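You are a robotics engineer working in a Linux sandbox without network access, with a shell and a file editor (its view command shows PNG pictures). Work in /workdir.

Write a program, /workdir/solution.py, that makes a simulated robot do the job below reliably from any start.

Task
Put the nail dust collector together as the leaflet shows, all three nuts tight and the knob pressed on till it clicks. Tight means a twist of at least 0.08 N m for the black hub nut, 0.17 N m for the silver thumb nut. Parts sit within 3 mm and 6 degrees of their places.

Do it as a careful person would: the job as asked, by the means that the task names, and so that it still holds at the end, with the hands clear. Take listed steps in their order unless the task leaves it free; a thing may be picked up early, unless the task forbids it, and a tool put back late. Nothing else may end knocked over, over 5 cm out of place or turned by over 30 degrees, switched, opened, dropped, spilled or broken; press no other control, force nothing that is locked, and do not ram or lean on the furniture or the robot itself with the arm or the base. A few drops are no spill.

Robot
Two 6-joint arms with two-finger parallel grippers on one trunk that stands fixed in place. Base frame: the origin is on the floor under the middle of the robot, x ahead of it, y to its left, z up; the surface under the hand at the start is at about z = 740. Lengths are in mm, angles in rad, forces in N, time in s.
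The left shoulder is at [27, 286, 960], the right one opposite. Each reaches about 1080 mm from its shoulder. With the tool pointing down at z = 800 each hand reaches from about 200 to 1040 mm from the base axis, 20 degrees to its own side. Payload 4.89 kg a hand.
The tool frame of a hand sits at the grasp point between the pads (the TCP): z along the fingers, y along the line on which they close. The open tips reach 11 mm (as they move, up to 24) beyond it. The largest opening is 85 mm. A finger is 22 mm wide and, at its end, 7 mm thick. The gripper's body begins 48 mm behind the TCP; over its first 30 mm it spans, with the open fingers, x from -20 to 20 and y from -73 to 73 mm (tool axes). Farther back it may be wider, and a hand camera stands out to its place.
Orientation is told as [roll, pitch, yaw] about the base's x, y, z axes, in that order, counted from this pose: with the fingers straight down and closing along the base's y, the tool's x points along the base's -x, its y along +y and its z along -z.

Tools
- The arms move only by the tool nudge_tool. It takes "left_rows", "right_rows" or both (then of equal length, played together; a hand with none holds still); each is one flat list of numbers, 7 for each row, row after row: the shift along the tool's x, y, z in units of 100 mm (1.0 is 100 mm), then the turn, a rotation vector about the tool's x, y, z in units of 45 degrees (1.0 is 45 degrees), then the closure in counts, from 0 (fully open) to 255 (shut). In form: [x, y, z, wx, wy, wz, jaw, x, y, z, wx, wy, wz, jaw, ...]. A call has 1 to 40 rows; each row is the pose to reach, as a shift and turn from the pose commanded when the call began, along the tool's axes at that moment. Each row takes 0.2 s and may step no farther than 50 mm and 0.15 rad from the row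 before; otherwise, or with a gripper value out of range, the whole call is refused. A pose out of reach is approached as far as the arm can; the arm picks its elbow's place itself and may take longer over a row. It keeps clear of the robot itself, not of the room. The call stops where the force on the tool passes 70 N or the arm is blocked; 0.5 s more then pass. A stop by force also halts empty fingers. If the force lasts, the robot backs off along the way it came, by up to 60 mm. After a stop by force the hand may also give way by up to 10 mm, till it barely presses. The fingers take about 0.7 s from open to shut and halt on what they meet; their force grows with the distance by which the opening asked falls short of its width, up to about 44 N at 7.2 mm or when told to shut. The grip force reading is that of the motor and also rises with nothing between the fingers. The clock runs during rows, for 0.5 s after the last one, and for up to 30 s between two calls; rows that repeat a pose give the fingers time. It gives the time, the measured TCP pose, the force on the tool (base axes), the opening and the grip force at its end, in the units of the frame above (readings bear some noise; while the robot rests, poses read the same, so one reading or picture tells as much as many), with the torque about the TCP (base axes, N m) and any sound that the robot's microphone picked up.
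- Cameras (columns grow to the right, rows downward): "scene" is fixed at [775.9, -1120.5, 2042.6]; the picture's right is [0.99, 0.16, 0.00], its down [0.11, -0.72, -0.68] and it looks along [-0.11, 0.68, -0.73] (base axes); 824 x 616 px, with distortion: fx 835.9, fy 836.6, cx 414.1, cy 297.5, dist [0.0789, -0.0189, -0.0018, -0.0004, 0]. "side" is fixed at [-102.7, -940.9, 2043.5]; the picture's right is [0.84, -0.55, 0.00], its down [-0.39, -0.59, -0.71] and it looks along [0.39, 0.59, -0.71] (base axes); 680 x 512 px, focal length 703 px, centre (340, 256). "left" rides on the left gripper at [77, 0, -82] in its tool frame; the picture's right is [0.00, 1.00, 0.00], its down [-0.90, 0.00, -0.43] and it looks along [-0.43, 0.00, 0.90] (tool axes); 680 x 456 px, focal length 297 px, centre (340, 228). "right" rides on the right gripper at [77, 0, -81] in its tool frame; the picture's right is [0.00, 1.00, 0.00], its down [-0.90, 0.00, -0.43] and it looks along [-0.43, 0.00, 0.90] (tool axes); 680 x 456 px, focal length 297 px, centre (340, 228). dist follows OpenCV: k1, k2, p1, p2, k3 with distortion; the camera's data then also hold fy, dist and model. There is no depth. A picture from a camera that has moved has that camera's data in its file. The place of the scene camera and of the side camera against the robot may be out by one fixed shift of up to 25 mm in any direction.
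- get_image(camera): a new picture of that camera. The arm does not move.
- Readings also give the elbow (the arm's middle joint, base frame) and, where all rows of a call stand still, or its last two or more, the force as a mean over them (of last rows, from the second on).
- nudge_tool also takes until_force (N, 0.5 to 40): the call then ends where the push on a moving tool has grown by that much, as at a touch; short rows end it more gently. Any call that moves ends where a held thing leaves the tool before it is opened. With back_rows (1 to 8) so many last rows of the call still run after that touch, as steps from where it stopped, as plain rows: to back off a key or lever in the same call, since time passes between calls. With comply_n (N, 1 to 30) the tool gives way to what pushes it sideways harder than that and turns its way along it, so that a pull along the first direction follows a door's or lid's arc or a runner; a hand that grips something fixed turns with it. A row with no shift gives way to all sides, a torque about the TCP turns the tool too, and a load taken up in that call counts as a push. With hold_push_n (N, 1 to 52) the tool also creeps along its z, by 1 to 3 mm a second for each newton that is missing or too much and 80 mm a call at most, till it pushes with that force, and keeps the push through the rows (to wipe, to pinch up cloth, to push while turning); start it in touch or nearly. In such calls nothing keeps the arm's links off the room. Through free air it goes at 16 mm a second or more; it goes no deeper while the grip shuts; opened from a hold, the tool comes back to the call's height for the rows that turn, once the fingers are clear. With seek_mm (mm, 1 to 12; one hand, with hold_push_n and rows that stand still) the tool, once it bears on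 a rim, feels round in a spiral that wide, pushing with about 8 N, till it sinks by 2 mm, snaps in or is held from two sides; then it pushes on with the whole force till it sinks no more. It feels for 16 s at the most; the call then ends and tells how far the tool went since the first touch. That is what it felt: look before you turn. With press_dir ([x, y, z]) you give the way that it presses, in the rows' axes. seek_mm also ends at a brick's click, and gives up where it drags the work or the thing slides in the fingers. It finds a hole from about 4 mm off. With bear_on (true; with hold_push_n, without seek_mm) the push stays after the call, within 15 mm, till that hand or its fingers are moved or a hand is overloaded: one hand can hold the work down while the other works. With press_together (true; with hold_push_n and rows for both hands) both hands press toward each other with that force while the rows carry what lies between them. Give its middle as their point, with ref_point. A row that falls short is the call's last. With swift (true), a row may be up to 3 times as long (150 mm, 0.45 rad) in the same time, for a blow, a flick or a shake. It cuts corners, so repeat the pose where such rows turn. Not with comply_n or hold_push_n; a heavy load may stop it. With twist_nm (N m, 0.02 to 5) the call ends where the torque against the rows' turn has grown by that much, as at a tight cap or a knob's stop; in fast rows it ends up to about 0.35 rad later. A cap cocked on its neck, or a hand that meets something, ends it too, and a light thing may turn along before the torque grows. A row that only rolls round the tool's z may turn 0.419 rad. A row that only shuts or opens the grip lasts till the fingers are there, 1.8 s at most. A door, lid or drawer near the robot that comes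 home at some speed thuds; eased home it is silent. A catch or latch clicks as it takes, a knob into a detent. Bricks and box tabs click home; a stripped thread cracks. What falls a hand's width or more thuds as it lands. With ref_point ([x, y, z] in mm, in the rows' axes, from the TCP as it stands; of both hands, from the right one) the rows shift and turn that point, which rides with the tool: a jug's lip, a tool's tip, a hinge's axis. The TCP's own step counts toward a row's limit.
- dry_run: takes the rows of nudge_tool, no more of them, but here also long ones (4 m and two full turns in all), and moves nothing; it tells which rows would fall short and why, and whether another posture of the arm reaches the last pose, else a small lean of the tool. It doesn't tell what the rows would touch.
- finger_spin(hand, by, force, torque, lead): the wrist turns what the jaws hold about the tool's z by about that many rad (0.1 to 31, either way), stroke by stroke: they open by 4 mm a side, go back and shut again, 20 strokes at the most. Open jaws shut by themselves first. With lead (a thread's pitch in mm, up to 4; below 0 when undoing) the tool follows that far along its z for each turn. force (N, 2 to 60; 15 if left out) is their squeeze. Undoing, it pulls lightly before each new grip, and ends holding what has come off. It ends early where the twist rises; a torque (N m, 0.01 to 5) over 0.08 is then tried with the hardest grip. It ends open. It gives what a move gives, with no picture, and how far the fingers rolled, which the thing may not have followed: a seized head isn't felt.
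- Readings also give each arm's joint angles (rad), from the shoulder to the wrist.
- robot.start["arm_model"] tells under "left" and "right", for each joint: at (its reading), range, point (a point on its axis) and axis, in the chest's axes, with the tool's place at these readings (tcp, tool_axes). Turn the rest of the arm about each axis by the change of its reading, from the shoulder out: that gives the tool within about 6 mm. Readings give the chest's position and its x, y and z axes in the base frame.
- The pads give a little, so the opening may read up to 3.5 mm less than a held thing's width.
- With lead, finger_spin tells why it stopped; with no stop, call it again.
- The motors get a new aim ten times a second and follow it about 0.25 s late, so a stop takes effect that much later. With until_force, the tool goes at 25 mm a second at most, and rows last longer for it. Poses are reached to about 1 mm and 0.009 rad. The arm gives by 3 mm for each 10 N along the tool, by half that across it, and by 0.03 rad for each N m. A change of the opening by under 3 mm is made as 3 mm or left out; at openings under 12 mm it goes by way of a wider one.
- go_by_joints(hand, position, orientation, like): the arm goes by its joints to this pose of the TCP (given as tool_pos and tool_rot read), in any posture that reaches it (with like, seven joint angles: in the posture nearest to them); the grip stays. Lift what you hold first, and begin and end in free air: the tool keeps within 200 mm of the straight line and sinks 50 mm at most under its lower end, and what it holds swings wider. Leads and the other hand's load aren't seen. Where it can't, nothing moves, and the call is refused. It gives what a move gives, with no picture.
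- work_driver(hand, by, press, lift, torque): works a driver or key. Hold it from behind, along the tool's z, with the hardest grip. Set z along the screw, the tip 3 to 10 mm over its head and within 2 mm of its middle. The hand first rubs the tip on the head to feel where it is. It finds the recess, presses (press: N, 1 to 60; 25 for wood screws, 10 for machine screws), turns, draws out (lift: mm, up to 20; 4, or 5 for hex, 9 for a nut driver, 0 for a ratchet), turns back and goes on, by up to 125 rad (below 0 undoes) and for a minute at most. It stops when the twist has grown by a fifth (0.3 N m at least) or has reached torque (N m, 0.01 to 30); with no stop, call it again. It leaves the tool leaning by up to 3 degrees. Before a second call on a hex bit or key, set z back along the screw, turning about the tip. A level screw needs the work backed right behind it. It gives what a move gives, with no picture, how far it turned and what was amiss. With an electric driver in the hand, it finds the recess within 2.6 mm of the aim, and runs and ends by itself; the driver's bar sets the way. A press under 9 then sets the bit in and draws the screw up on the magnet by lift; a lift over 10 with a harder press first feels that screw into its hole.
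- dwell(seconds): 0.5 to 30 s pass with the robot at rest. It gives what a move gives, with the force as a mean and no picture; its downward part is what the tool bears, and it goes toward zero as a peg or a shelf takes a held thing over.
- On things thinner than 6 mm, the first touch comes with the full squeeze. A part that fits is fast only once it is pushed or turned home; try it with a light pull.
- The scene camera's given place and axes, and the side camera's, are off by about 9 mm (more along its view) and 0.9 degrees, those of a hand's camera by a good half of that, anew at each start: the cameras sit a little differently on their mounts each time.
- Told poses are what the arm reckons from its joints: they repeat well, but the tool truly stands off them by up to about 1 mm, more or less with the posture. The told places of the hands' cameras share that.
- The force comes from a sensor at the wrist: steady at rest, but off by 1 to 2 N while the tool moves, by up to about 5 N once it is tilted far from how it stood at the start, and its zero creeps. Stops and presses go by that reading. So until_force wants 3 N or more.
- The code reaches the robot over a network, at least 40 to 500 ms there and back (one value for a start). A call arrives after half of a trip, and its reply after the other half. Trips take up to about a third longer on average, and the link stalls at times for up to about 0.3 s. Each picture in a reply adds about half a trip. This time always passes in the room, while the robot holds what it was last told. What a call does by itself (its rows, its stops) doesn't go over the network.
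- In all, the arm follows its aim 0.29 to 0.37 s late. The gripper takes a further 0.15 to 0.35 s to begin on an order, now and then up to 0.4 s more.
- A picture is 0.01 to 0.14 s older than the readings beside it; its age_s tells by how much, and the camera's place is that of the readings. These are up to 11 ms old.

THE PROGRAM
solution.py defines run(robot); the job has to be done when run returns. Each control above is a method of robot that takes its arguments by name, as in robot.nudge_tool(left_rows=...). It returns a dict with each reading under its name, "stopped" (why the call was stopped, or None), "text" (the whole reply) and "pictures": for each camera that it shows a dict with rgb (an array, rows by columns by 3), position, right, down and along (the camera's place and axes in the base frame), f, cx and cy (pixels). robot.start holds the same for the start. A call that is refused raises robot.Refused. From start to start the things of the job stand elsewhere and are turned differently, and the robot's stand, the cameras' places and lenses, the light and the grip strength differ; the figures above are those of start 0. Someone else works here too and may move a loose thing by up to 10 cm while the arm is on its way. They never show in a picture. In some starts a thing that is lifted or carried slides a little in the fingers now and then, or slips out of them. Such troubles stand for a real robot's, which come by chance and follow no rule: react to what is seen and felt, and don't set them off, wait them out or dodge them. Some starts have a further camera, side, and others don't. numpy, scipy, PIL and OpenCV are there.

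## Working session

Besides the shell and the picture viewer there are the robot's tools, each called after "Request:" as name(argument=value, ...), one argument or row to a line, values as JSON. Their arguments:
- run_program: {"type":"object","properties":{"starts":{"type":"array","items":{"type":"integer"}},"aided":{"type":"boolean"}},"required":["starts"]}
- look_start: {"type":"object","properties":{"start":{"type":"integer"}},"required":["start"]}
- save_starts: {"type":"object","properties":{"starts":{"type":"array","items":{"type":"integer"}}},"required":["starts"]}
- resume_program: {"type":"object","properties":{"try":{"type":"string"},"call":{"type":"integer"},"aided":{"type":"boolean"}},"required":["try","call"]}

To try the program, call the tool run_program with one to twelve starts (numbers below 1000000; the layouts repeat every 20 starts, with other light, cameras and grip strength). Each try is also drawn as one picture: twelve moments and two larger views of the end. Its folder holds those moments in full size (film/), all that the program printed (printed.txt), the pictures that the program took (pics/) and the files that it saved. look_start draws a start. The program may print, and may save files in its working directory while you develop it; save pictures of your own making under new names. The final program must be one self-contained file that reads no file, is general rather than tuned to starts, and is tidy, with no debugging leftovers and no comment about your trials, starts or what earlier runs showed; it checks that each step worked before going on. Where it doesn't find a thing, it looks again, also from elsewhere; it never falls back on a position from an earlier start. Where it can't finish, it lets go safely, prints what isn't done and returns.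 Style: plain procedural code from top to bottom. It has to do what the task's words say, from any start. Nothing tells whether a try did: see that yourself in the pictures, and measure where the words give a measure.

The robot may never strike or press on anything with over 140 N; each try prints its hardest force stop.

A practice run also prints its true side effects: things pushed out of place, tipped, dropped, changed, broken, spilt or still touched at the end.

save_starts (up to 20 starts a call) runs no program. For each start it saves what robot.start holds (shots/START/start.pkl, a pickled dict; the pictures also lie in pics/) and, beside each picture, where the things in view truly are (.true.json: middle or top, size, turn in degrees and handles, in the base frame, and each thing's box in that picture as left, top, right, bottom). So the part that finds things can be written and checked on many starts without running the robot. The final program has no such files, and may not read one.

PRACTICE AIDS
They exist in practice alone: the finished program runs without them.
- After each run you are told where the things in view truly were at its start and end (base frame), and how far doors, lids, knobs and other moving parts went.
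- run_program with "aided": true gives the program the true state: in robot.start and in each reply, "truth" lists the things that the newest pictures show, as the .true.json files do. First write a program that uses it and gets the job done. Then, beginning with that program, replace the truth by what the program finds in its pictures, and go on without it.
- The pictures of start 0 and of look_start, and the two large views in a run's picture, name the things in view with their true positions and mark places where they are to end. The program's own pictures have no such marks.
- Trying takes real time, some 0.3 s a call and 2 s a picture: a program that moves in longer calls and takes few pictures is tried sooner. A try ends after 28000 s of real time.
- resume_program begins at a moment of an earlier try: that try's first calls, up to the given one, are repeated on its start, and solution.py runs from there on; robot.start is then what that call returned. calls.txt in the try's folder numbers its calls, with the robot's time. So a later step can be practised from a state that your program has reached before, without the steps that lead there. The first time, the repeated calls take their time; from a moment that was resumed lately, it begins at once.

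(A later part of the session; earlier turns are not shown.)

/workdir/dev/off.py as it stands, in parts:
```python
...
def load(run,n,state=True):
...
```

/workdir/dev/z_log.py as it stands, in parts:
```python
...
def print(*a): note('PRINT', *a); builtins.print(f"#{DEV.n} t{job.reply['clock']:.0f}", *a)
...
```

Request:
run_program(
  starts=[244,246,248,250,251,255,258,261,274,276,283,297],
)

```text
start 244: the program ran to its end; ended at 1088 s after 447 calls; force stops 0; side effects: none; picture: runs/029_start244/film.png
truly, at the start (base frame, mm): collector housing middle [699.0, 156.0, 784.0], turned -101.0 degrees; fan motor middle [617.0, -80.0, 768.0], turned -58.0 degrees; fan wheel middle [750.0, -50.0, 756.0], turned -90.0 degrees; pleated filter middle [838.0, 395.0, 758.0], turned -90.0 degrees; grille middle [632.0, 408.0, 757.0], turned -134.0 degrees; wrist pad middle [871.0, -75.0, 763.0], turned -113.0 degrees; black hub nut middle [625.0, -151.0, 754.0], turned -158.0 degrees; silver thumb nut middle [722.0, -170.0, 755.0], turned -43.0 degrees; silver thumb nut middle [799.0, -168.0, 755.0], turned 11.0 degrees; speed knob middle [633.0, -205.0, 748.0], turned 66.0 degrees; parts board middle [730.0, -85.0, 744.0], turned -90.0 degrees
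truly, at the end (base frame, mm): collector housing middle [699.0, 156.0, 784.0], turned -101.0 degrees; fan motor middle [725.0, 151.0, 768.0], turned -103.0 degrees; fan wheel middle [725.0, 151.0, 770.0], turned -16.0 degrees; pleated filter middle [726.0, 151.0, 804.0], turned -101.0 degrees; grille middle [726.0, 151.0, 823.0], turned -101.0 degrees; wrist pad middle [634.0, 194.0, 803.0], turned -101.0 degrees; black hub nut middle [725.0, 151.0, 785.0], turned -164.0 degrees; silver thumb nut middle [740.0, 227.0, 824.0], turned -57.0 degrees; silver thumb nut middle [710.0, 74.0, 824.0], turned -55.0 degrees; speed knob middle [617.0, 105.0, 803.0], turned -34.0 degrees; parts board middle [760.0, 395.0, 744.0], turned -90.0 degrees; purple towel middle [768.0, 664.0, 763.0], its own corners [[690.0, 728.0, 743.0], [762.0, 611.0, 742.0], [879.0, 607.0, 743.0], [734.0, 746.0, 751.0]], 25% lying open
motor: fitted
fan: the fingers shut to 0.0 mm
fan: fitted
hub nut: fitted
filter: fitted
grille: it slipped out of the fingers
grille: fitted
thumb nut: fitted
thumb nut: it slipped out of the fingers
thumb nut: fitted
knob: fitted
pad: fitted
The dust collector is put together.

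start 246: the program ran to its end; ended at 770 s after 358 calls; force stops 0; side effects: none; picture: runs/029_start246/film.png
truly, at the start (base frame, mm): collector housing middle [694.0, -40.0, 784.0], turned -85.0 degrees; fan motor middle [645.0, -223.0, 768.0], turned -90.0 degrees; fan wheel middle [732.0, -247.0, 756.0], turned -177.0 degrees; pleated filter middle [827.0, 205.0, 758.0], turned -88.0 degrees; grille middle [648.0, 168.0, 757.0], turned 178.0 degrees; wrist pad middle [835.0, -224.0, 764.0], turned -86.0 degrees; black hub nut middle [620.0, -306.0, 754.0], turned -135.0 degrees; silver thumb nut middle [705.0, -353.0, 755.0], turned 90.0 degrees; silver thumb nut middle [778.0, -357.0, 755.0], turned 57.0 degrees; speed knob middle [645.0, -353.0, 756.0], turned 90.0 degrees; parts board middle [749.0, 203.0, 744.0], turned -88.0 degrees; parts board middle [730.0, -285.0, 744.0], turned -90.0 degrees
truly, at the end (base frame, mm): collector housing middle [695.0, -39.0, 784.0], turned -85.0 degrees; fan motor middle [722.0, -37.0, 768.0], turned -86.0 degrees; fan wheel middle [722.0, -37.0, 770.0], turned -101.0 degrees; pleated filter middle [723.0, -37.0, 804.0], turned -85.0 degrees; grille middle [722.0, -37.0, 823.0], turned 96.0 degrees; wrist pad middle [623.0, -22.0, 803.0], turned -84.0 degrees; black hub nut middle [722.0, -37.0, 785.0], turned -123.0 degrees; silver thumb nut middle [729.0, -114.0, 824.0], turned 79.0 degrees; silver thumb nut middle [714.0, 41.0, 824.0], turned -11.0 degrees; speed knob middle [631.0, -112.0, 803.0], turned 96.0 degrees; purple towel middle [768.0, 464.0, 763.0], its own corners [[690.0, 528.0, 743.0], [762.0, 411.0, 742.0], [879.0, 407.0, 743.0], [734.0, 546.0, 751.0]],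 25% lying open; parts board middle [730.0, -285.0, 744.0], turned -90.0 degrees; parts board middle [749.0, 203.0, 744.0], turned -88.0 degrees
motor: fitted
fan: fitted
hub nut: fitted
filter: fitted
grille: fitted
thumb nut: fitted
thumb nut: fitted
knob: fitted
pad: fitted
The dust collector is put together.

start 248: the program ran to its end; ended at 936 s after 434 calls; force stops 0; side effects: none; picture: runs/029_start248/film.png
truly, at the start (base frame, mm): collector housing middle [645.0, 61.0, 784.0], turned 177.0 degrees; fan motor middle [653.0, -179.0, 768.0], turned 175.0 degrees; fan wheel middle [751.0, -159.0, 756.0], turned -89.0 degrees; pleated filter middle [841.0, 314.0, 758.0], turned 82.0 degrees; grille middle [621.0, 319.0, 757.0], turned -81.0 degrees; wrist pad middle [874.0, -153.0, 763.0], turned -63.0 degrees; black hub nut middle [634.0, -307.0, 750.0], turned -156.0 degrees; silver thumb nut middle [707.0, -262.0, 755.0], turned 91.0 degrees; silver thumb nut middle [839.0, -273.0, 755.0], turned 137.0 degrees; speed knob middle [618.0, -243.0, 756.0], turned -118.0 degrees; parts board middle [731.0, -194.0, 744.0], turned -89.0 degrees; parts board middle [760.0, 295.0, 744.0], turned -90.0 degrees
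truly, at the end (base frame, mm): collector housing middle [645.0, 61.0, 784.0], turned 177.0 degrees; fan motor middle [644.0, 34.0, 768.0], turned 176.0 degrees; fan wheel middle [643.0, 33.0, 770.0], turned -149.0 degrees; pleated filter middle [644.0, 34.0, 804.0], turned 177.0 degrees; grille middle [644.0, 34.0, 823.0], turned -3.0 degrees; wrist pad middle [673.0, 130.0, 803.0], turned -3.0 degrees; black hub nut middle [644.0, 34.0, 785.0], turned 124.0 degrees; silver thumb nut middle [722.0, 30.0, 824.0], turned 22.0 degrees; silver thumb nut middle [566.0, 37.0, 824.0], turned 111.0 degrees; speed knob middle [583.0, 134.0, 803.0], turned -31.0 degrees; purple towel middle [768.0, 564.0, 763.0], its own corners [[690.0, 628.0, 743.0], [762.0, 511.0, 742.0], [879.0, 507.0, 743.0], [734.0, 646.0, 751.0]], 25% lying open; parts board middle [760.0, 295.0, 744.0], turned -90.0 degrees
motor: fitted
fan: the fingers shut to 0.0 mm
fan: fitted
hub nut: fitted
filter: fitted
grille: fitted
thumb nut: fitted
thumb nut: fitted
knob: fitted
pad: fitted
The dust collector is put together.

start 250: the program ran to its end; ended at 830 s after 371 calls; force stops 0; side effects: none; picture: runs/029_start250/film.png
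truly, at the start (base frame, mm): collector housing middle [652.0, 67.0, 784.0], turned -91.0 degrees; fan motor middle [595.0, -123.0, 768.0], turned -90.0 degrees; fan wheel middle [700.0, -150.0, 756.0], turned -90.0 degrees; pleated filter middle [788.0, 295.0, 758.0], turned -90.0 degrees; grille middle [599.0, 324.0, 757.0], turned 116.0 degrees; wrist pad middle [823.0, -120.0, 763.0], turned 62.0 degrees; black hub nut middle [567.0, -213.0, 754.0], turned 57.0 degrees; silver thumb nut middle [655.0, -253.0, 755.0], turned 90.0 degrees; silver thumb nut middle [753.0, -242.0, 755.0], turned -120.0 degrees; speed knob middle [616.0, -171.0, 756.0], turned -88.0 degrees; parts board middle [680.0, -185.0, 744.0], turned -90.0 degrees; parts board middle [710.0, 295.0, 744.0], turned -90.0 degrees; purple towel middle [718.0, 564.0, 763.0], its own corners [[640.0, 628.0, 743.0], [712.0, 511.0, 742.0], [829.0, 507.0, 743.0], [684.0, 646.0, 751.0]], 25% lying open; dust collector leaflet middle [985.0, 119.0, 873.0], turned -89.0 degrees
truly, at the end (base frame, mm): collector housing middle [652.0, 66.0, 784.0], turned -91.0 degrees; fan motor middle [678.0, 65.0, 768.0], turned -3.0 degrees; fan wheel middle [678.0, 65.0, 770.0], turned -118.0 degrees; pleated filter middle [679.0, 65.0, 804.0], turned -91.0 degrees; grille middle [679.0, 65.0, 823.0], turned 89.0 degrees; wrist pad middle [581.0, 92.0, 803.0], turned 89.0 degrees; black hub nut middle [678.0, 65.0, 785.0], turned 55.0 degrees; silver thumb nut middle [676.0, -13.0, 824.0], turned 76.0 degrees; silver thumb nut middle [681.0, 143.0, 824.0], turned -129.0 degrees; speed knob middle [580.0, 2.0, 803.0], turned -88.0 degrees; purple towel middle [718.0, 564.0, 763.0], its own corners [[640.0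, 628.0, 743.0], [712.0, 511.0, 742.0], [829.0, 507.0, 743.0], [684.0, 646.0, 751.0]], 25% lying open; parts board middle [710.0, 295.0, 744.0], turned -90.0 degrees; parts board middle [680.0, -185.0, 744.0], turned -90.0 degrees
motor: fitted
fan: fitted
hub nut: fitted
filter: fitted
grille: fitted
thumb nut: fitted
thumb nut: the fingers shut to 0.0 mm
thumb nut: fitted
knob: fitted
pad: fitted
The dust collector is put together.

start 251: the program ran to its end; ended at 790 s after 381 calls; force stops 0; side effects: none; picture: runs/029_start251/film.png
truly, at the start (base frame, mm): collector housing middle [599.0, 38.0, 784.0], turned -94.0 degrees; fan motor middle [545.0, -123.0, 768.0], turned -90.0 degrees; fan wheel middle [650.0, -150.0, 756.0], turned -90.0 degrees; pleated filter middle [729.0, 277.0, 758.0], turned -89.0 degrees; grille middle [517.0, 298.0, 757.0], turned 88.0 degrees; wrist pad middle [733.0, -165.0, 764.0], turned -90.0 degrees; black hub nut middle [614.0, -303.0, 751.0], turned -6.0 degrees; silver thumb nut middle [600.0, -243.0, 755.0], turned 44.0 degrees; silver thumb nut middle [693.0, -272.0, 755.0], turned 43.0 degrees; speed knob middle [536.0, -186.0, 756.0], turned -91.0 degrees; parts board middle [630.0, -185.0, 744.0], turned -90.0 degrees; parts board middle [651.0, 276.0, 744.0], turned -89.0 degrees
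truly, at the end (base frame, mm): collector housing middle [598.0, 37.0, 784.0], turned -94.0 degrees; fan motor middle [625.0, 36.0, 768.0], turned -95.0 degrees; fan wheel middle [626.0, 36.0, 770.0], turned -119.0 degrees; pleated filter middle [626.0, 36.0, 804.0], turned -94.0 degrees; grille middle [626.0, 35.0, 823.0], turned 86.0 degrees; wrist pad middle [529.0, 66.0, 803.0], turned -94.0 degrees; black hub nut middle [625.0, 36.0, 785.0], turned -114.0 degrees; silver thumb nut middle [620.0, -42.0, 824.0], turned 33.0 degrees; silver thumb nut middle [631.0, 113.0, 824.0], turned 24.0 degrees; speed knob middle [524.0, -24.0, 803.0], turned -95.0 degrees; purple towel middle [668.0, 564.0, 763.0], its own corners [[590.0, 628.0, 743.0], [662.0, 511.0, 742.0], [779.0, 507.0, 743.0], [633.0, 646.0, 751.0]], 25% lying open; parts board middle [651.0, 276.0, 744.0], turned -89.0 degrees; parts board middle [630.0, -185.0, 744.0], turned -90.0 degrees
motor: fitted
fan: fitted
hub nut: fitted
filter: fitted
grille: fitted
thumb nut: fitted
thumb nut: fitted
knob: fitted
pad: fitted
The dust collector is put together.

start 255: the program ran to its end; ended at 784 s after 376 calls; force stops 0; side effects: none; picture: runs/029_start255/film.png
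truly, at the start (base frame, mm): collector housing middle [647.0, 47.0, 784.0], turned -81.0 degrees; fan motor middle [545.0, -123.0, 768.0], turned -90.0 degrees; fan wheel middle [650.0, -150.0, 756.0], turned -90.0 degrees; pleated filter middle [738.0, 295.0, 758.0], turned -90.0 degrees; grille middle [520.0, 322.0, 757.0], turned -60.0 degrees; wrist pad middle [765.0, -144.0, 764.0], turned -103.0 degrees; black hub nut middle [552.0, -302.0, 746.0], turned -76.0 degrees; silver thumb nut middle [605.0, -253.0, 755.0], turned 90.0 degrees; silver thumb nut middle [654.0, -332.0, 747.0], turned -135.0 degrees; speed knob middle [543.0, -184.0, 756.0], turned 24.0 degrees; parts board middle [660.0, 295.0, 744.0], turned -90.0 degrees; dust collector leaflet middle [930.0, 55.0, 873.0], turned -90.0 degrees; parts board middle [630.0, -185.0, 744.0], turned -90.0 degrees
truly, at the end (base frame, mm): collector housing middle [647.0, 47.0, 784.0], turned -81.0 degrees; fan motor middle [674.0, 52.0, 768.0], turned -82.0 degrees; fan wheel middle [674.0, 51.0, 770.0], turned -119.0 degrees; pleated filter middle [674.0, 52.0, 804.0], turned -80.0 degrees; grille middle [674.0, 53.0, 823.0], turned -80.0 degrees; wrist pad middle [573.0, 60.0, 803.0], turned 99.0 degrees; black hub nut middle [674.0, 52.0, 785.0], turned 10.0 degrees; silver thumb nut middle [687.0, -25.0, 824.0], turned 69.0 degrees; silver thumb nut middle [661.0, 129.0, 824.0], turned -148.0 degrees; speed knob middle [589.0, -29.0, 803.0], turned 34.0 degrees; purple towel middle [668.0, 564.0, 763.0], its own corners [[590.0, 628.0, 743.0], [662.0, 511.0, 742.0], [779.0, 507.0, 743.0], [633.0, 646.0, 751.0]], 25% lying open; parts board middle [660.0, 295.0, 744.0], turned -90.0 degrees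; parts board middle [630.0, -185.0, 744.0], turned -90.0 degrees
motor: fitted
fan: fitted
hub nut: fitted
filter: fitted
grille: fitted
thumb nut: fitted
thumb nut: fitted
knob: fitted
pad: fitted
The dust collector is put together.

start 258: the program ran to its end; ended at 823 s after 398 calls; force stops 0; side effects: none; picture: runs/029_start258/film.png
truly, at the start (base frame, mm): collector housing middle [734.0, -1.0, 784.0], turned -81.0 degrees; fan motor middle [645.0, -173.0, 768.0], turned -90.0 degrees; fan wheel middle [750.0, -200.0, 756.0], turned -90.0 degrees; pleated filter middle [829.0, 293.0, 758.0], turned -91.0 degrees; grille middle [627.0, 300.0, 757.0], turned -78.0 degrees; wrist pad middle [833.0, -215.0, 764.0], turned -90.0 degrees; black hub nut middle [615.0, -286.0, 754.0], turned 128.0 degrees; silver thumb nut middle [722.0, -325.0, 755.0], turned 68.0 degrees; silver thumb nut middle [743.0, -384.0, 747.0], turned -129.0 degrees; speed knob middle [627.0, -350.0, 753.0], turned 119.0 degrees; parts board middle [730.0, -235.0, 744.0], turned -90.0 degrees; parts board middle [751.0, 294.0, 744.0], turned -91.0 degrees
truly, at the end (base frame, mm): collector housing middle [734.0, -1.0, 784.0], turned -81.0 degrees; fan motor middle [760.0, 3.0, 768.0], turned -82.0 degrees; fan wheel middle [760.0, 3.0, 770.0], turned -120.0 degrees; pleated filter middle [761.0, 3.0, 804.0], turned -81.0 degrees; grille middle [761.0, 4.0, 823.0], turned -81.0 degrees; wrist pad middle [660.0, 11.0, 803.0], turned 99.0 degrees; black hub nut middle [760.0, 3.0, 785.0], turned 126.0 degrees; silver thumb nut middle [773.0, -74.0, 824.0], turned 58.0 degrees; silver thumb nut middle [748.0, 80.0, 824.0], turned -143.0 degrees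; speed knob middle [675.0, -78.0, 803.0], turned -148.0 degrees; purple towel middle [768.0, 514.0, 763.0], its own corners [[690.0, 578.0, 743.0], [762.0, 461.0, 742.0], [879.0, 457.0, 743.0], [733.0, 596.0, 751.0]], 25% lying open; parts board middle [751.0, 294.0, 744.0], turned -91.0 degrees; parts board middle [730.0, -235.0, 744.0], turned -90.0 degrees
motor: the fingers shut to 0.0 mm
motor: fitted
fan: fitted
hub nut: fitted
filter: fitted
grille: fitted
thumb nut: fitted
thumb nut: fitted
knob: fitted
pad: fitted
The dust collector is put together.

start 261: the program ran to its end; ended at 825 s after 381 calls; force stops 0; side effects: none; picture: runs/029_start261/film.png
truly, at the start (base frame, mm): collector housing middle [726.0, 46.0, 784.0], turned -88.0 degrees; fan motor middle [645.0, -123.0, 768.0], turned -90.0 degrees; fan wheel middle [750.0, -150.0, 756.0], turned -90.0 degrees; pleated filter middle [840.0, 360.0, 758.0], turned -96.0 degrees; grille middle [625.0, 328.0, 757.0], turned -30.0 degrees; wrist pad middle [833.0, -165.0, 764.0], turned -90.0 degrees; black hub nut middle [660.0, -170.0, 754.0], turned 79.0 degrees; silver thumb nut middle [700.0, -266.0, 755.0], turned 75.0 degrees; silver thumb nut middle [748.0, -347.0, 747.0], turned -94.0 degrees; speed knob middle [643.0, -303.0, 748.0], turned 42.0 degrees; parts board middle [730.0, -185.0, 744.0], turned -90.0 degrees; parts board middle [759.0, 298.0, 744.0], turned -90.0 degrees
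truly, at the end (base frame, mm): collector housing middle [726.0, 46.0, 784.0], turned -88.0 degrees; fan motor middle [753.0, 47.0, 768.0], turned 1.0 degrees; fan wheel middle [752.0, 46.0, 770.0], turned -120.0 degrees; pleated filter middle [753.0, 46.0, 804.0], turned -88.0 degrees; grille middle [753.0, 46.0, 823.0], turned -88.0 degrees; wrist pad middle [654.0, 68.0, 803.0], turned -88.0 degrees; black hub nut middle [753.0, 47.0, 785.0], turned 78.0 degrees; silver thumb nut middle [755.0, -31.0, 824.0], turned 65.0 degrees; silver thumb nut middle [750.0, 124.0, 824.0], turned -106.0 degrees; speed knob middle [658.0, -23.0, 803.0], turned -45.0 degrees; purple towel middle [768.0, 564.0, 763.0], its own corners [[690.0, 628.0, 743.0], [762.0, 511.0, 742.0], [879.0, 507.0, 743.0], [734.0, 646.0, 751.0]], 25% lying open; parts board middle [759.0, 298.0, 744.0], turned -90.0 degrees
motor: fitted
fan: fitted
hub nut: fitted
filter: fitted
grille: fitted
thumb nut: it slipped out of the fingers
thumb nut: fitted
thumb nut: fitted
knob: fitted
pad: fitted
The dust collector is put together.

start 274: the program ran to its end; ended at 924 s after 415 calls; force stops 0; side effects: none; picture: runs/029_start274/film.png
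truly, at the start (base frame, mm): collector housing middle [599.0, 96.0, 784.0], turned -86.0 degrees; fan motor middle [545.0, -73.0, 768.0], turned -90.0 degrees; fan wheel middle [650.0, -100.0, 756.0], turned -90.0 degrees; pleated filter middle [736.0, 363.0, 758.0], turned -90.0 degrees; grille middle [535.0, 445.0, 757.0], turned 8.0 degrees; wrist pad middle [733.0, -115.0, 764.0], turned -90.0 degrees; black hub nut middle [545.0, -140.0, 754.0], turned 90.0 degrees; silver thumb nut middle [616.0, -217.0, 755.0], turned -18.0 degrees; silver thumb nut middle [720.0, -229.0, 755.0], turned -161.0 degrees; speed knob middle [545.0, -203.0, 756.0], turned 90.0 degrees; parts board middle [658.0, 363.0, 744.0], turned -90.0 degrees; parts board middle [630.0, -135.0, 744.0], turned -90.0 degrees; dust collector leaflet middle [930.0, 105.0, 873.0], turned -90.0 degrees; purple towel middle [668.0, 614.0, 763.0], its own corners [[590.0, 678.0, 743.0], [662.0, 561.0, 742.0], [779.0, 557.0, 743.0], [634.0, 696.0, 751.0]], 25% lying open
truly, at the end (base frame, mm): collector housing middle [599.0, 96.0, 784.0], turned -86.0 degrees; fan wheel middle [626.0, 97.0, 770.0], turned -117.0 degrees; pleated filter middle [626.0, 98.0, 804.0], turned -86.0 degrees; grille middle [626.0, 98.0, 823.0], turned 94.0 degrees; wrist pad middle [527.0, 114.0, 803.0], turned 94.0 degrees; silver thumb nut middle [620.0, 176.0, 824.0], turned -30.0 degrees; silver thumb nut middle [632.0, 20.0, 824.0], turned -177.0 degrees; speed knob middle [534.0, 25.0, 803.0], turned 95.0 degrees; parts board middle [658.0, 363.0, 744.0], turned -90.0 degrees; purple towel middle [668.0, 614.0, 763.0], its own corners [[590.0, 678.0, 743.0], [662.0, 561.0, 742.0], [779.0, 557.0, 743.0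], [634.0, 696.0, 751.0]], 25% lying open; parts board middle [630.0, -135.0, 744.0], turned -90.0 degrees
motor: it slipped out of the fingers
motor: it slipped out of the fingers
motor: fitted
fan: fitted
hub nut: fitted
filter: fitted
grille: fitted
thumb nut: fitted
thumb nut: fitted
knob: fitted
pad: fitted
The dust collector is put together.

start 276: the program ran to its end; ended at 1049 s after 443 calls; force stops 0; side effects: none; picture: runs/029_start276/film.png
truly, at the start (base frame, mm): collector housing middle [648.0, 151.0, 784.0], turned 81.0 degrees; fan motor middle [545.0, -23.0, 768.0], turned -90.0 degrees; fan wheel middle [650.0, -50.0, 756.0], turned -90.0 degrees; pleated filter middle [738.0, 395.0, 758.0], turned -90.0 degrees; grille middle [516.0, 447.0, 757.0], turned -89.0 degrees; wrist pad middle [754.0, -90.0, 764.0], turned 70.0 degrees; black hub nut middle [545.0, -90.0, 754.0], turned 90.0 degrees; silver thumb nut middle [618.0, -137.0, 755.0], turned -85.0 degrees; silver thumb nut middle [691.0, -206.0, 747.0], turned 167.0 degrees; speed knob middle [623.0, -186.0, 756.0], turned -64.0 degrees; parts board middle [630.0, -85.0, 744.0], turned -90.0 degrees; parts board middle [660.0, 395.0, 744.0], turned -90.0 degrees
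truly, at the end (base frame, mm): collector housing middle [648.0, 150.0, 784.0], turned 81.0 degrees; fan motor middle [621.0, 155.0, 768.0], turned 169.0 degrees; fan wheel middle [622.0, 155.0, 770.0], turned -16.0 degrees; pleated filter middle [622.0, 154.0, 804.0], turned -99.0 degrees; grille middle [621.0, 155.0, 823.0], turned -99.0 degrees; wrist pad middle [713.0, 115.0, 803.0], turned 80.0 degrees; black hub nut middle [621.0, 155.0, 785.0], turned 105.0 degrees; silver thumb nut middle [608.0, 78.0, 824.0], turned -100.0 degrees; silver thumb nut middle [634.0, 232.0, 824.0], turned 70.0 degrees; speed knob middle [727.0, 204.0, 803.0], turned -77.0 degrees; parts board middle [660.0, 395.0, 744.0], turned -90.0 degrees; purple towel middle [668.0, 664.0, 763.0], its own corners [[590.0, 728.0, 743.0], [662.0, 611.0, 742.0], [779.0, 607.0, 743.0], [634.0, 746.0, 751.0]], 25% lying open
motor: the fingers met something on their way to it
motor: it slipped out of the fingers
motor: fitted
fan: fitted
hub nut: it slipped out of the fingers
hub nut: fitted
filter: fitted
grille: it slipped out of the fingers
grille: fitted
thumb nut: fitted
thumb nut: fitted
knob: fitted
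pad: fitted
The dust collector is put together.

start 283: the program ran to its end; ended at 815 s after 385 calls; force stops 0; side effects: none; picture: runs/029_start283/film.png
truly, at the start (base frame, mm): collector housing middle [670.0, -4.0, 784.0], turned 4.0 degrees; fan motor middle [597.0, -184.0, 768.0], turned 101.0 degrees; fan wheel middle [700.0, -200.0, 756.0], turned -90.0 degrees; pleated filter middle [787.0, 269.0, 758.0], turned -89.0 degrees; grille middle [623.0, 286.0, 757.0], turned -100.0 degrees; wrist pad middle [783.0, -215.0, 764.0], turned -90.0 degrees; black hub nut middle [595.0, -240.0, 754.0], turned 90.0 degrees; silver thumb nut middle [660.0, -327.0, 755.0], turned -141.0 degrees; silver thumb nut middle [697.0, -387.0, 747.0], turned -138.0 degrees; speed knob middle [582.0, -285.0, 756.0], turned 96.0 degrees; parts board middle [680.0, -235.0, 744.0], turned -90.0 degrees; parts board middle [709.0, 268.0, 744.0], turned -89.0 degrees; dust collector leaflet middle [983.0, 1.0, 873.0], turned -90.0 degrees
truly, at the end (base frame, mm): collector housing middle [669.0, -5.0, 784.0], turned 4.0 degrees; fan motor middle [667.0, 22.0, 768.0], turned 93.0 degrees; fan wheel middle [667.0, 22.0, 770.0], turned -60.0 degrees; pleated filter middle [667.0, 22.0, 804.0], turned -176.0 degrees; grille middle [667.0, 22.0, 823.0], turned -176.0 degrees; wrist pad middle [649.0, -77.0, 803.0], turned 4.0 degrees; black hub nut middle [667.0, 22.0, 785.0], turned 106.0 degrees; silver thumb nut middle [589.0, 17.0, 824.0], turned -150.0 degrees; silver thumb nut middle [745.0, 28.0, 824.0], turned -152.0 degrees; speed knob middle [740.0, -70.0, 803.0], turned 10.0 degrees; purple towel middle [718.0, 514.0, 763.0],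 its own corners [[640.0, 578.0, 743.0], [712.0, 461.0, 742.0], [829.0, 457.0, 743.0], [683.0, 596.0, 751.0]], 25% lying open; parts board middle [709.0, 268.0, 744.0], turned -89.0 degrees; parts board middle [680.0, -235.0, 744.0], turned -90.0 degrees
motor: fitted
fan: the fingers shut to 0.0 mm
fan: fitted
hub nut: fitted
filter: fitted
grille: fitted
thumb nut: fitted
thumb nut: fitted
knob: fitted
pad: fitted
The dust collector is put together.

start 297: the program ran to its end; ended at 827 s after 372 calls; force stops 0; side effects: none; picture: runs/029_start297/film.png
truly, at the start (base frame, mm): collector housing middle [618.0, 73.0, 784.0], turned -88.0 degrees; fan motor middle [539.0, -132.0, 768.0], turned 0.0 degrees; fan wheel middle [639.0, -112.0, 756.0], turned 10.0 degrees; pleated filter middle [713.0, 305.0, 758.0], turned 63.0 degrees; grille middle [524.0, 291.0, 757.0], turned 90.0 degrees; wrist pad middle [775.0, -154.0, 761.0], turned 92.0 degrees; black hub nut middle [528.0, -303.0, 746.0], turned -169.0 degrees; silver thumb nut middle [574.0, -253.0, 755.0], turned 15.0 degrees; silver thumb nut middle [743.0, -253.0, 755.0], turned -171.0 degrees; speed knob middle [544.0, -194.0, 756.0], turned -83.0 degrees; parts board middle [654.0, 299.0, 744.0], turned -93.0 degrees; parts board middle [630.0, -185.0, 744.0], turned -90.0 degrees; dust collector leaflet middle [930.0, 55.0, 873.0], turned -90.0 degrees; purple towel middle [668.0, 564.0, 763.0], its own corners [[590.0, 628.0, 743.0], [662.0, 511.0, 742.0], [779.0, 507.0, 743.0], [634.0, 646.0, 751.0]], 25% lying open
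truly, at the end (base frame, mm): collector housing middle [617.0, 74.0, 784.0], turned -88.0 degrees; fan motor middle [644.0, 75.0, 768.0], turned 1.0 degrees; fan wheel middle [644.0, 75.0, 770.0], turned -15.0 degrees; pleated filter middle [645.0, 75.0, 804.0], turned 92.0 degrees; grille middle [645.0, 75.0, 823.0], turned 92.0 degrees; wrist pad middle [545.0, 96.0, 803.0], turned 92.0 degrees; black hub nut middle [644.0, 75.0, 785.0], turned -89.0 degrees; silver thumb nut middle [647.0, -3.0, 824.0], turned 5.0 degrees; silver thumb nut middle [641.0, 153.0, 824.0], turned 179.0 degrees; speed knob middle [549.0, 5.0, 803.0], turned -80.0 degrees; purple towel middle [668.0, 564.0, 763.0], its own corners [[590.0, 628.0, 743.0], [662.0, 511.0, 742.0], [779.0, 507.0, 743.0], [634.0, 646.0, 751.0]], 25% lying open; parts board middle [654.0, 299.0, 744.0], turned -93.0 degrees; parts board middle [630.0, -185.0, 744.0], turned -90.0 degrees
motor: fitted
fan: fitted
hub nut: fitted
filter: fitted
grille: fitted
thumb nut: fitted
thumb nut: fitted
knob: fitted
pad: fitted
The dust collector is put together.
```

```bash
cd /workdir && cmp solution.py dev/cand_029.py && cmp solution.py runs/029_start274/solution.py && echo "solution.py is the file that ran"; cat > dev/t49.py <<'E'
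import glob,os,json,cv2,numpy as np,sys
def pics(run):
    g=[l.split()[:2] for l in open(f'/workdir/runs/{run}/calls.txt') if 'get_image' in l]
    fs=[f for f in sorted(glob.glob(f'/workdir/runs/{run}/pics/*.png')) if not os.path.basename(f).startswith('000')]
    return list(zip(fs,g))
def sheet(items,name,cols=4,scale=0.7):
    ims=[]
    for f,c in items:
        im=cv2.imread(f); cv2.putText(im,f"{f.split('/')[-3][-3:]} {os.path.basename(f)[:-4]} t={c[1]}",(5,26),0,0.9,(0,0,255),2); ims.append(cv2.resize(im,None,fx=scale,fy=scale,interpolation=cv2.INTER_AREA))
    while len(ims)%cols: ims.append(np.zeros_like(ims[0]))
    cv2.imwrite(name,np.vstack([np.hstack(ims[i:i+cols]) for i in range(0,len(ims),cols)]))
if __name__=='__main__':
    for run,lim in (('029_start274',480),('029_start276',230)):
        print(run,[(k,c[1],int(json.load(open(f[:-4]+'.json'))['position'][2])) for k,(f,c) in enumerate(pics(run)) if float(c[1])<lim])
    sheet(pics('029_start276')[8:24],'/tmp/a276.png')
E
python3 dev/t49.py; sed -n '/^def go_down_to/,/^def /p' solution.py
```

```text
solution.py is the file that ran
029_start274 [(0, '4.0', 1092), (1, '11.4', 1091), (2, '18.3', 979), (3, '21.8', 939), (4, '24.6', 975), (5, '27.5', 979), (6, '35.6', 979), (7, '39.1', 940), (8, '41.8', 975), (9, '44.8', 979), (10, '49.7', 973), (11, '52.9', 937), (12, '57.0', 937), (13, '69.3', 856), (14, '84.2', 971), (15, '87.6', 936), (16, '91.7', 936), (17, '123.2', 937), (18, '127.4', 936), (19, '132.0', 916), (20, '135.5', 915), (21, '153.5', 853), (22, '177.2', 973), (23, '180.6', 937), (24, '184.7', 937), (25, '196.9', 848), (26, '205.5', 973), (27, '208.7', 937), (28, '212.8', 937), (29, '214.5', 937), (30, '218.6', 937), (31, '231.1', 848), (32, '236.9', 953), (33, '239.3', 872), (34, '249.3',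 937), (35, '253.5', 937), (36, '257.4', 972), (37, '260.6', 937), (38, '264.8', 936), (39, '274.7', 863), (40, '280.2', 961), (41, '282.1', 916), (42, '294.0', 936), (43, '298.1', 937), (44, '302.1', 974), (45, '305.4', 937), (46, '309.5', 937), (47, '320.1', 857), (48, '326.2', 955), (49, '328.0', 910), (50, '419.6', 937), (51, '423.7', 937), (52, '432.0', 972), (53, '435.6', 936), (54, '439.7', 936), (55, '445.6', 936), (56, '449.8', 936), (57, '458.4', 863), (58, '464.7', 961), (59, '476.6', 937)]
029_start276 [(0, '4.5', 1092), (1, '12.6', 1092), (2, '20.2', 979), (3, '24.2', 940), (4, '27.4', 974), (5, '30.8', 978), (6, '39.7', 979), (7, '43.8', 940), (8, '47.0', 975), (9, '50.4', 979), (10, '55.7', 972), (11, '59.5', 937), (12, '64.3', 937), (13, '80.2', 973), (14, '84.1', 937), (15, '88.8', 938), (16, '91.0', 937), (17, '95.6', 937), (18, '108.1', 856), (19, '119.5', 973), (20, '123.3', 937), (21, '128.0', 937), (22, '144.6', 856), (23, '152.0', 954), (24, '155.0', 873), (25, '167.2', 937), (26, '171.8', 937), (27, '176.2', 974), (28, '179.9', 937), (29, '184.5', 937), (30, '199.3', 863), (31, '206.5', 961), (32, '208.8', 916), (33, '222.2', 937), (34, '226.8', 936)]
def go_down_to(hand, tool, part, gap):
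    """Brings the open fingers to this pose round a part, or as near as still gives them a hold."""
    travel(hand, approach(tool), gap=gap)
    if move(hand, tool, step=5, until_force=5):
        if tool_pose(hand)[2, 3] > tool[2, 3] + part.depth - 3:
            raise Trouble("the fingers met something on their way to it")
        move(hand, shifted(arms[hand].aim, UP * 1.0))


def take(hand, part, frame, views):
```

View /tmp/a276.png

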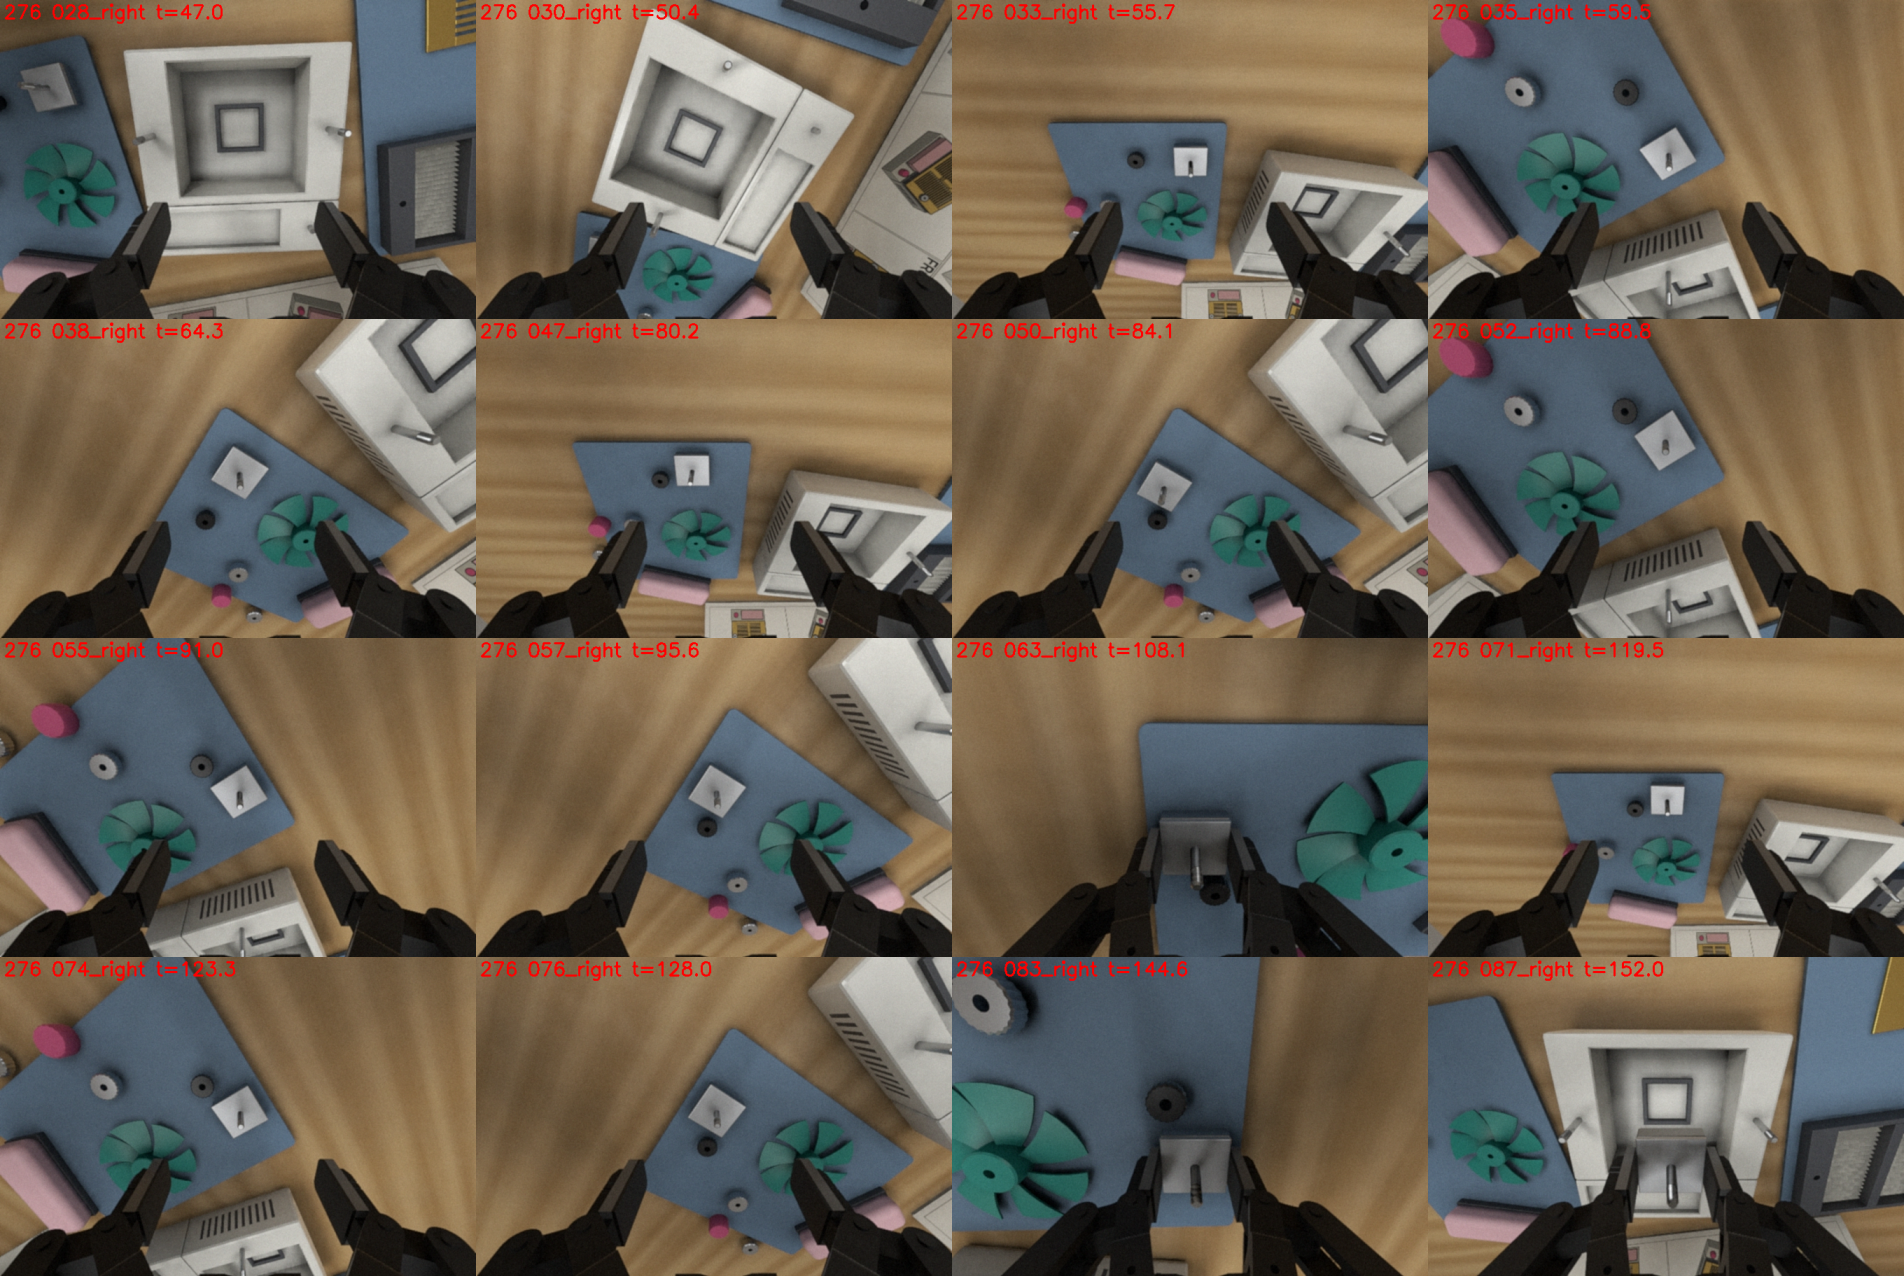

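```bash
cd /workdir && cat > dev/t50.py <<'E'
exec(open('/workdir/dev/t49.py').read().split("if __name__")[0])
P=pics('029_start274'); sheet([P[k] for k in (34,42,50,55)],'/tmp/a274.png',2,1.0)
items=[]
for s in (244,248,250,258,283):
    P=pics(f'029_start{s}'); J=[json.load(open(f[:-4]+'.json'))['position'] for f,_ in P]
    # two first looks (z near 973) at the same place with no picture of a held part between them
    firsts=[k for k in range(10,len(P)) if 968<J[k][2]<977]
    for a,b in zip(firsts,firsts[1:]):
        if np.hypot(J[a][0]-J[b][0],J[a][1]-J[b][1])<15 and all(J[k][2]>900 for k in range(a,b)):
            print(s,P[a][1],P[b][1]); items+=[P[a],P[b]]; break
sheet(items,'/tmp/empty.png',4,0.7)
E
python3 dev/t50.py
```

```text
244 ['55', '114.3'] ['67', '142.3']
248 ['52', '95.2'] ['64', '120.0']
250 ['238', '533.8'] ['250', '559.5']
258 ['26', '47.8'] ['38', '71.3']
283 ['52', '96.6'] ['64', '120.2']
```

View /tmp/a274.png

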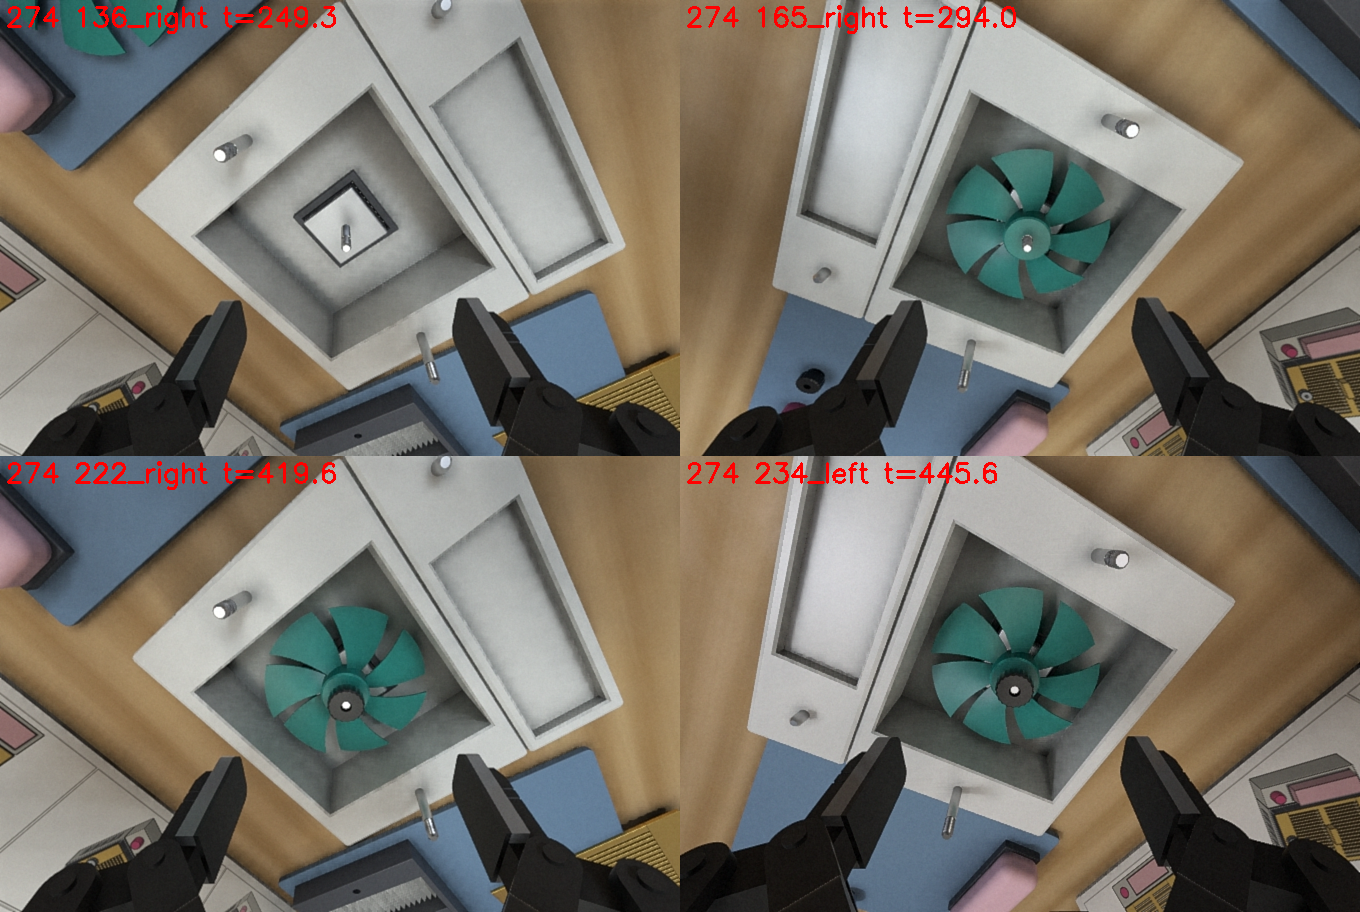

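View /tmp/empty.png

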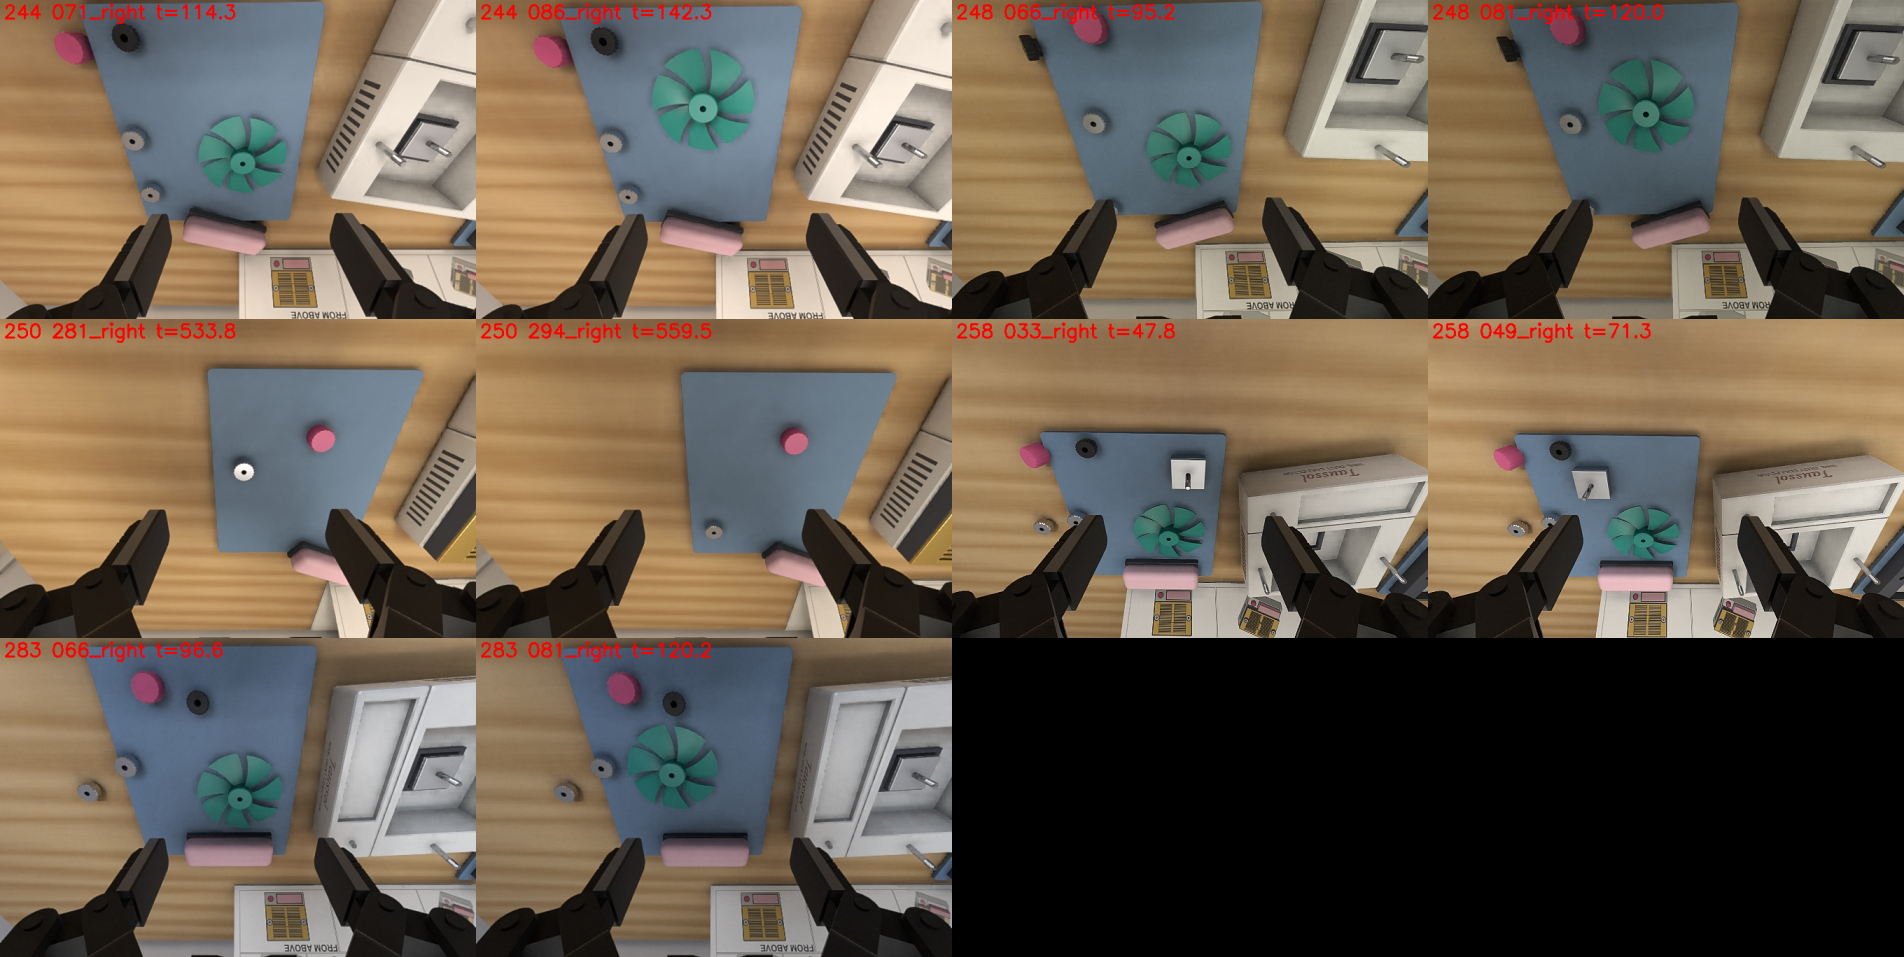

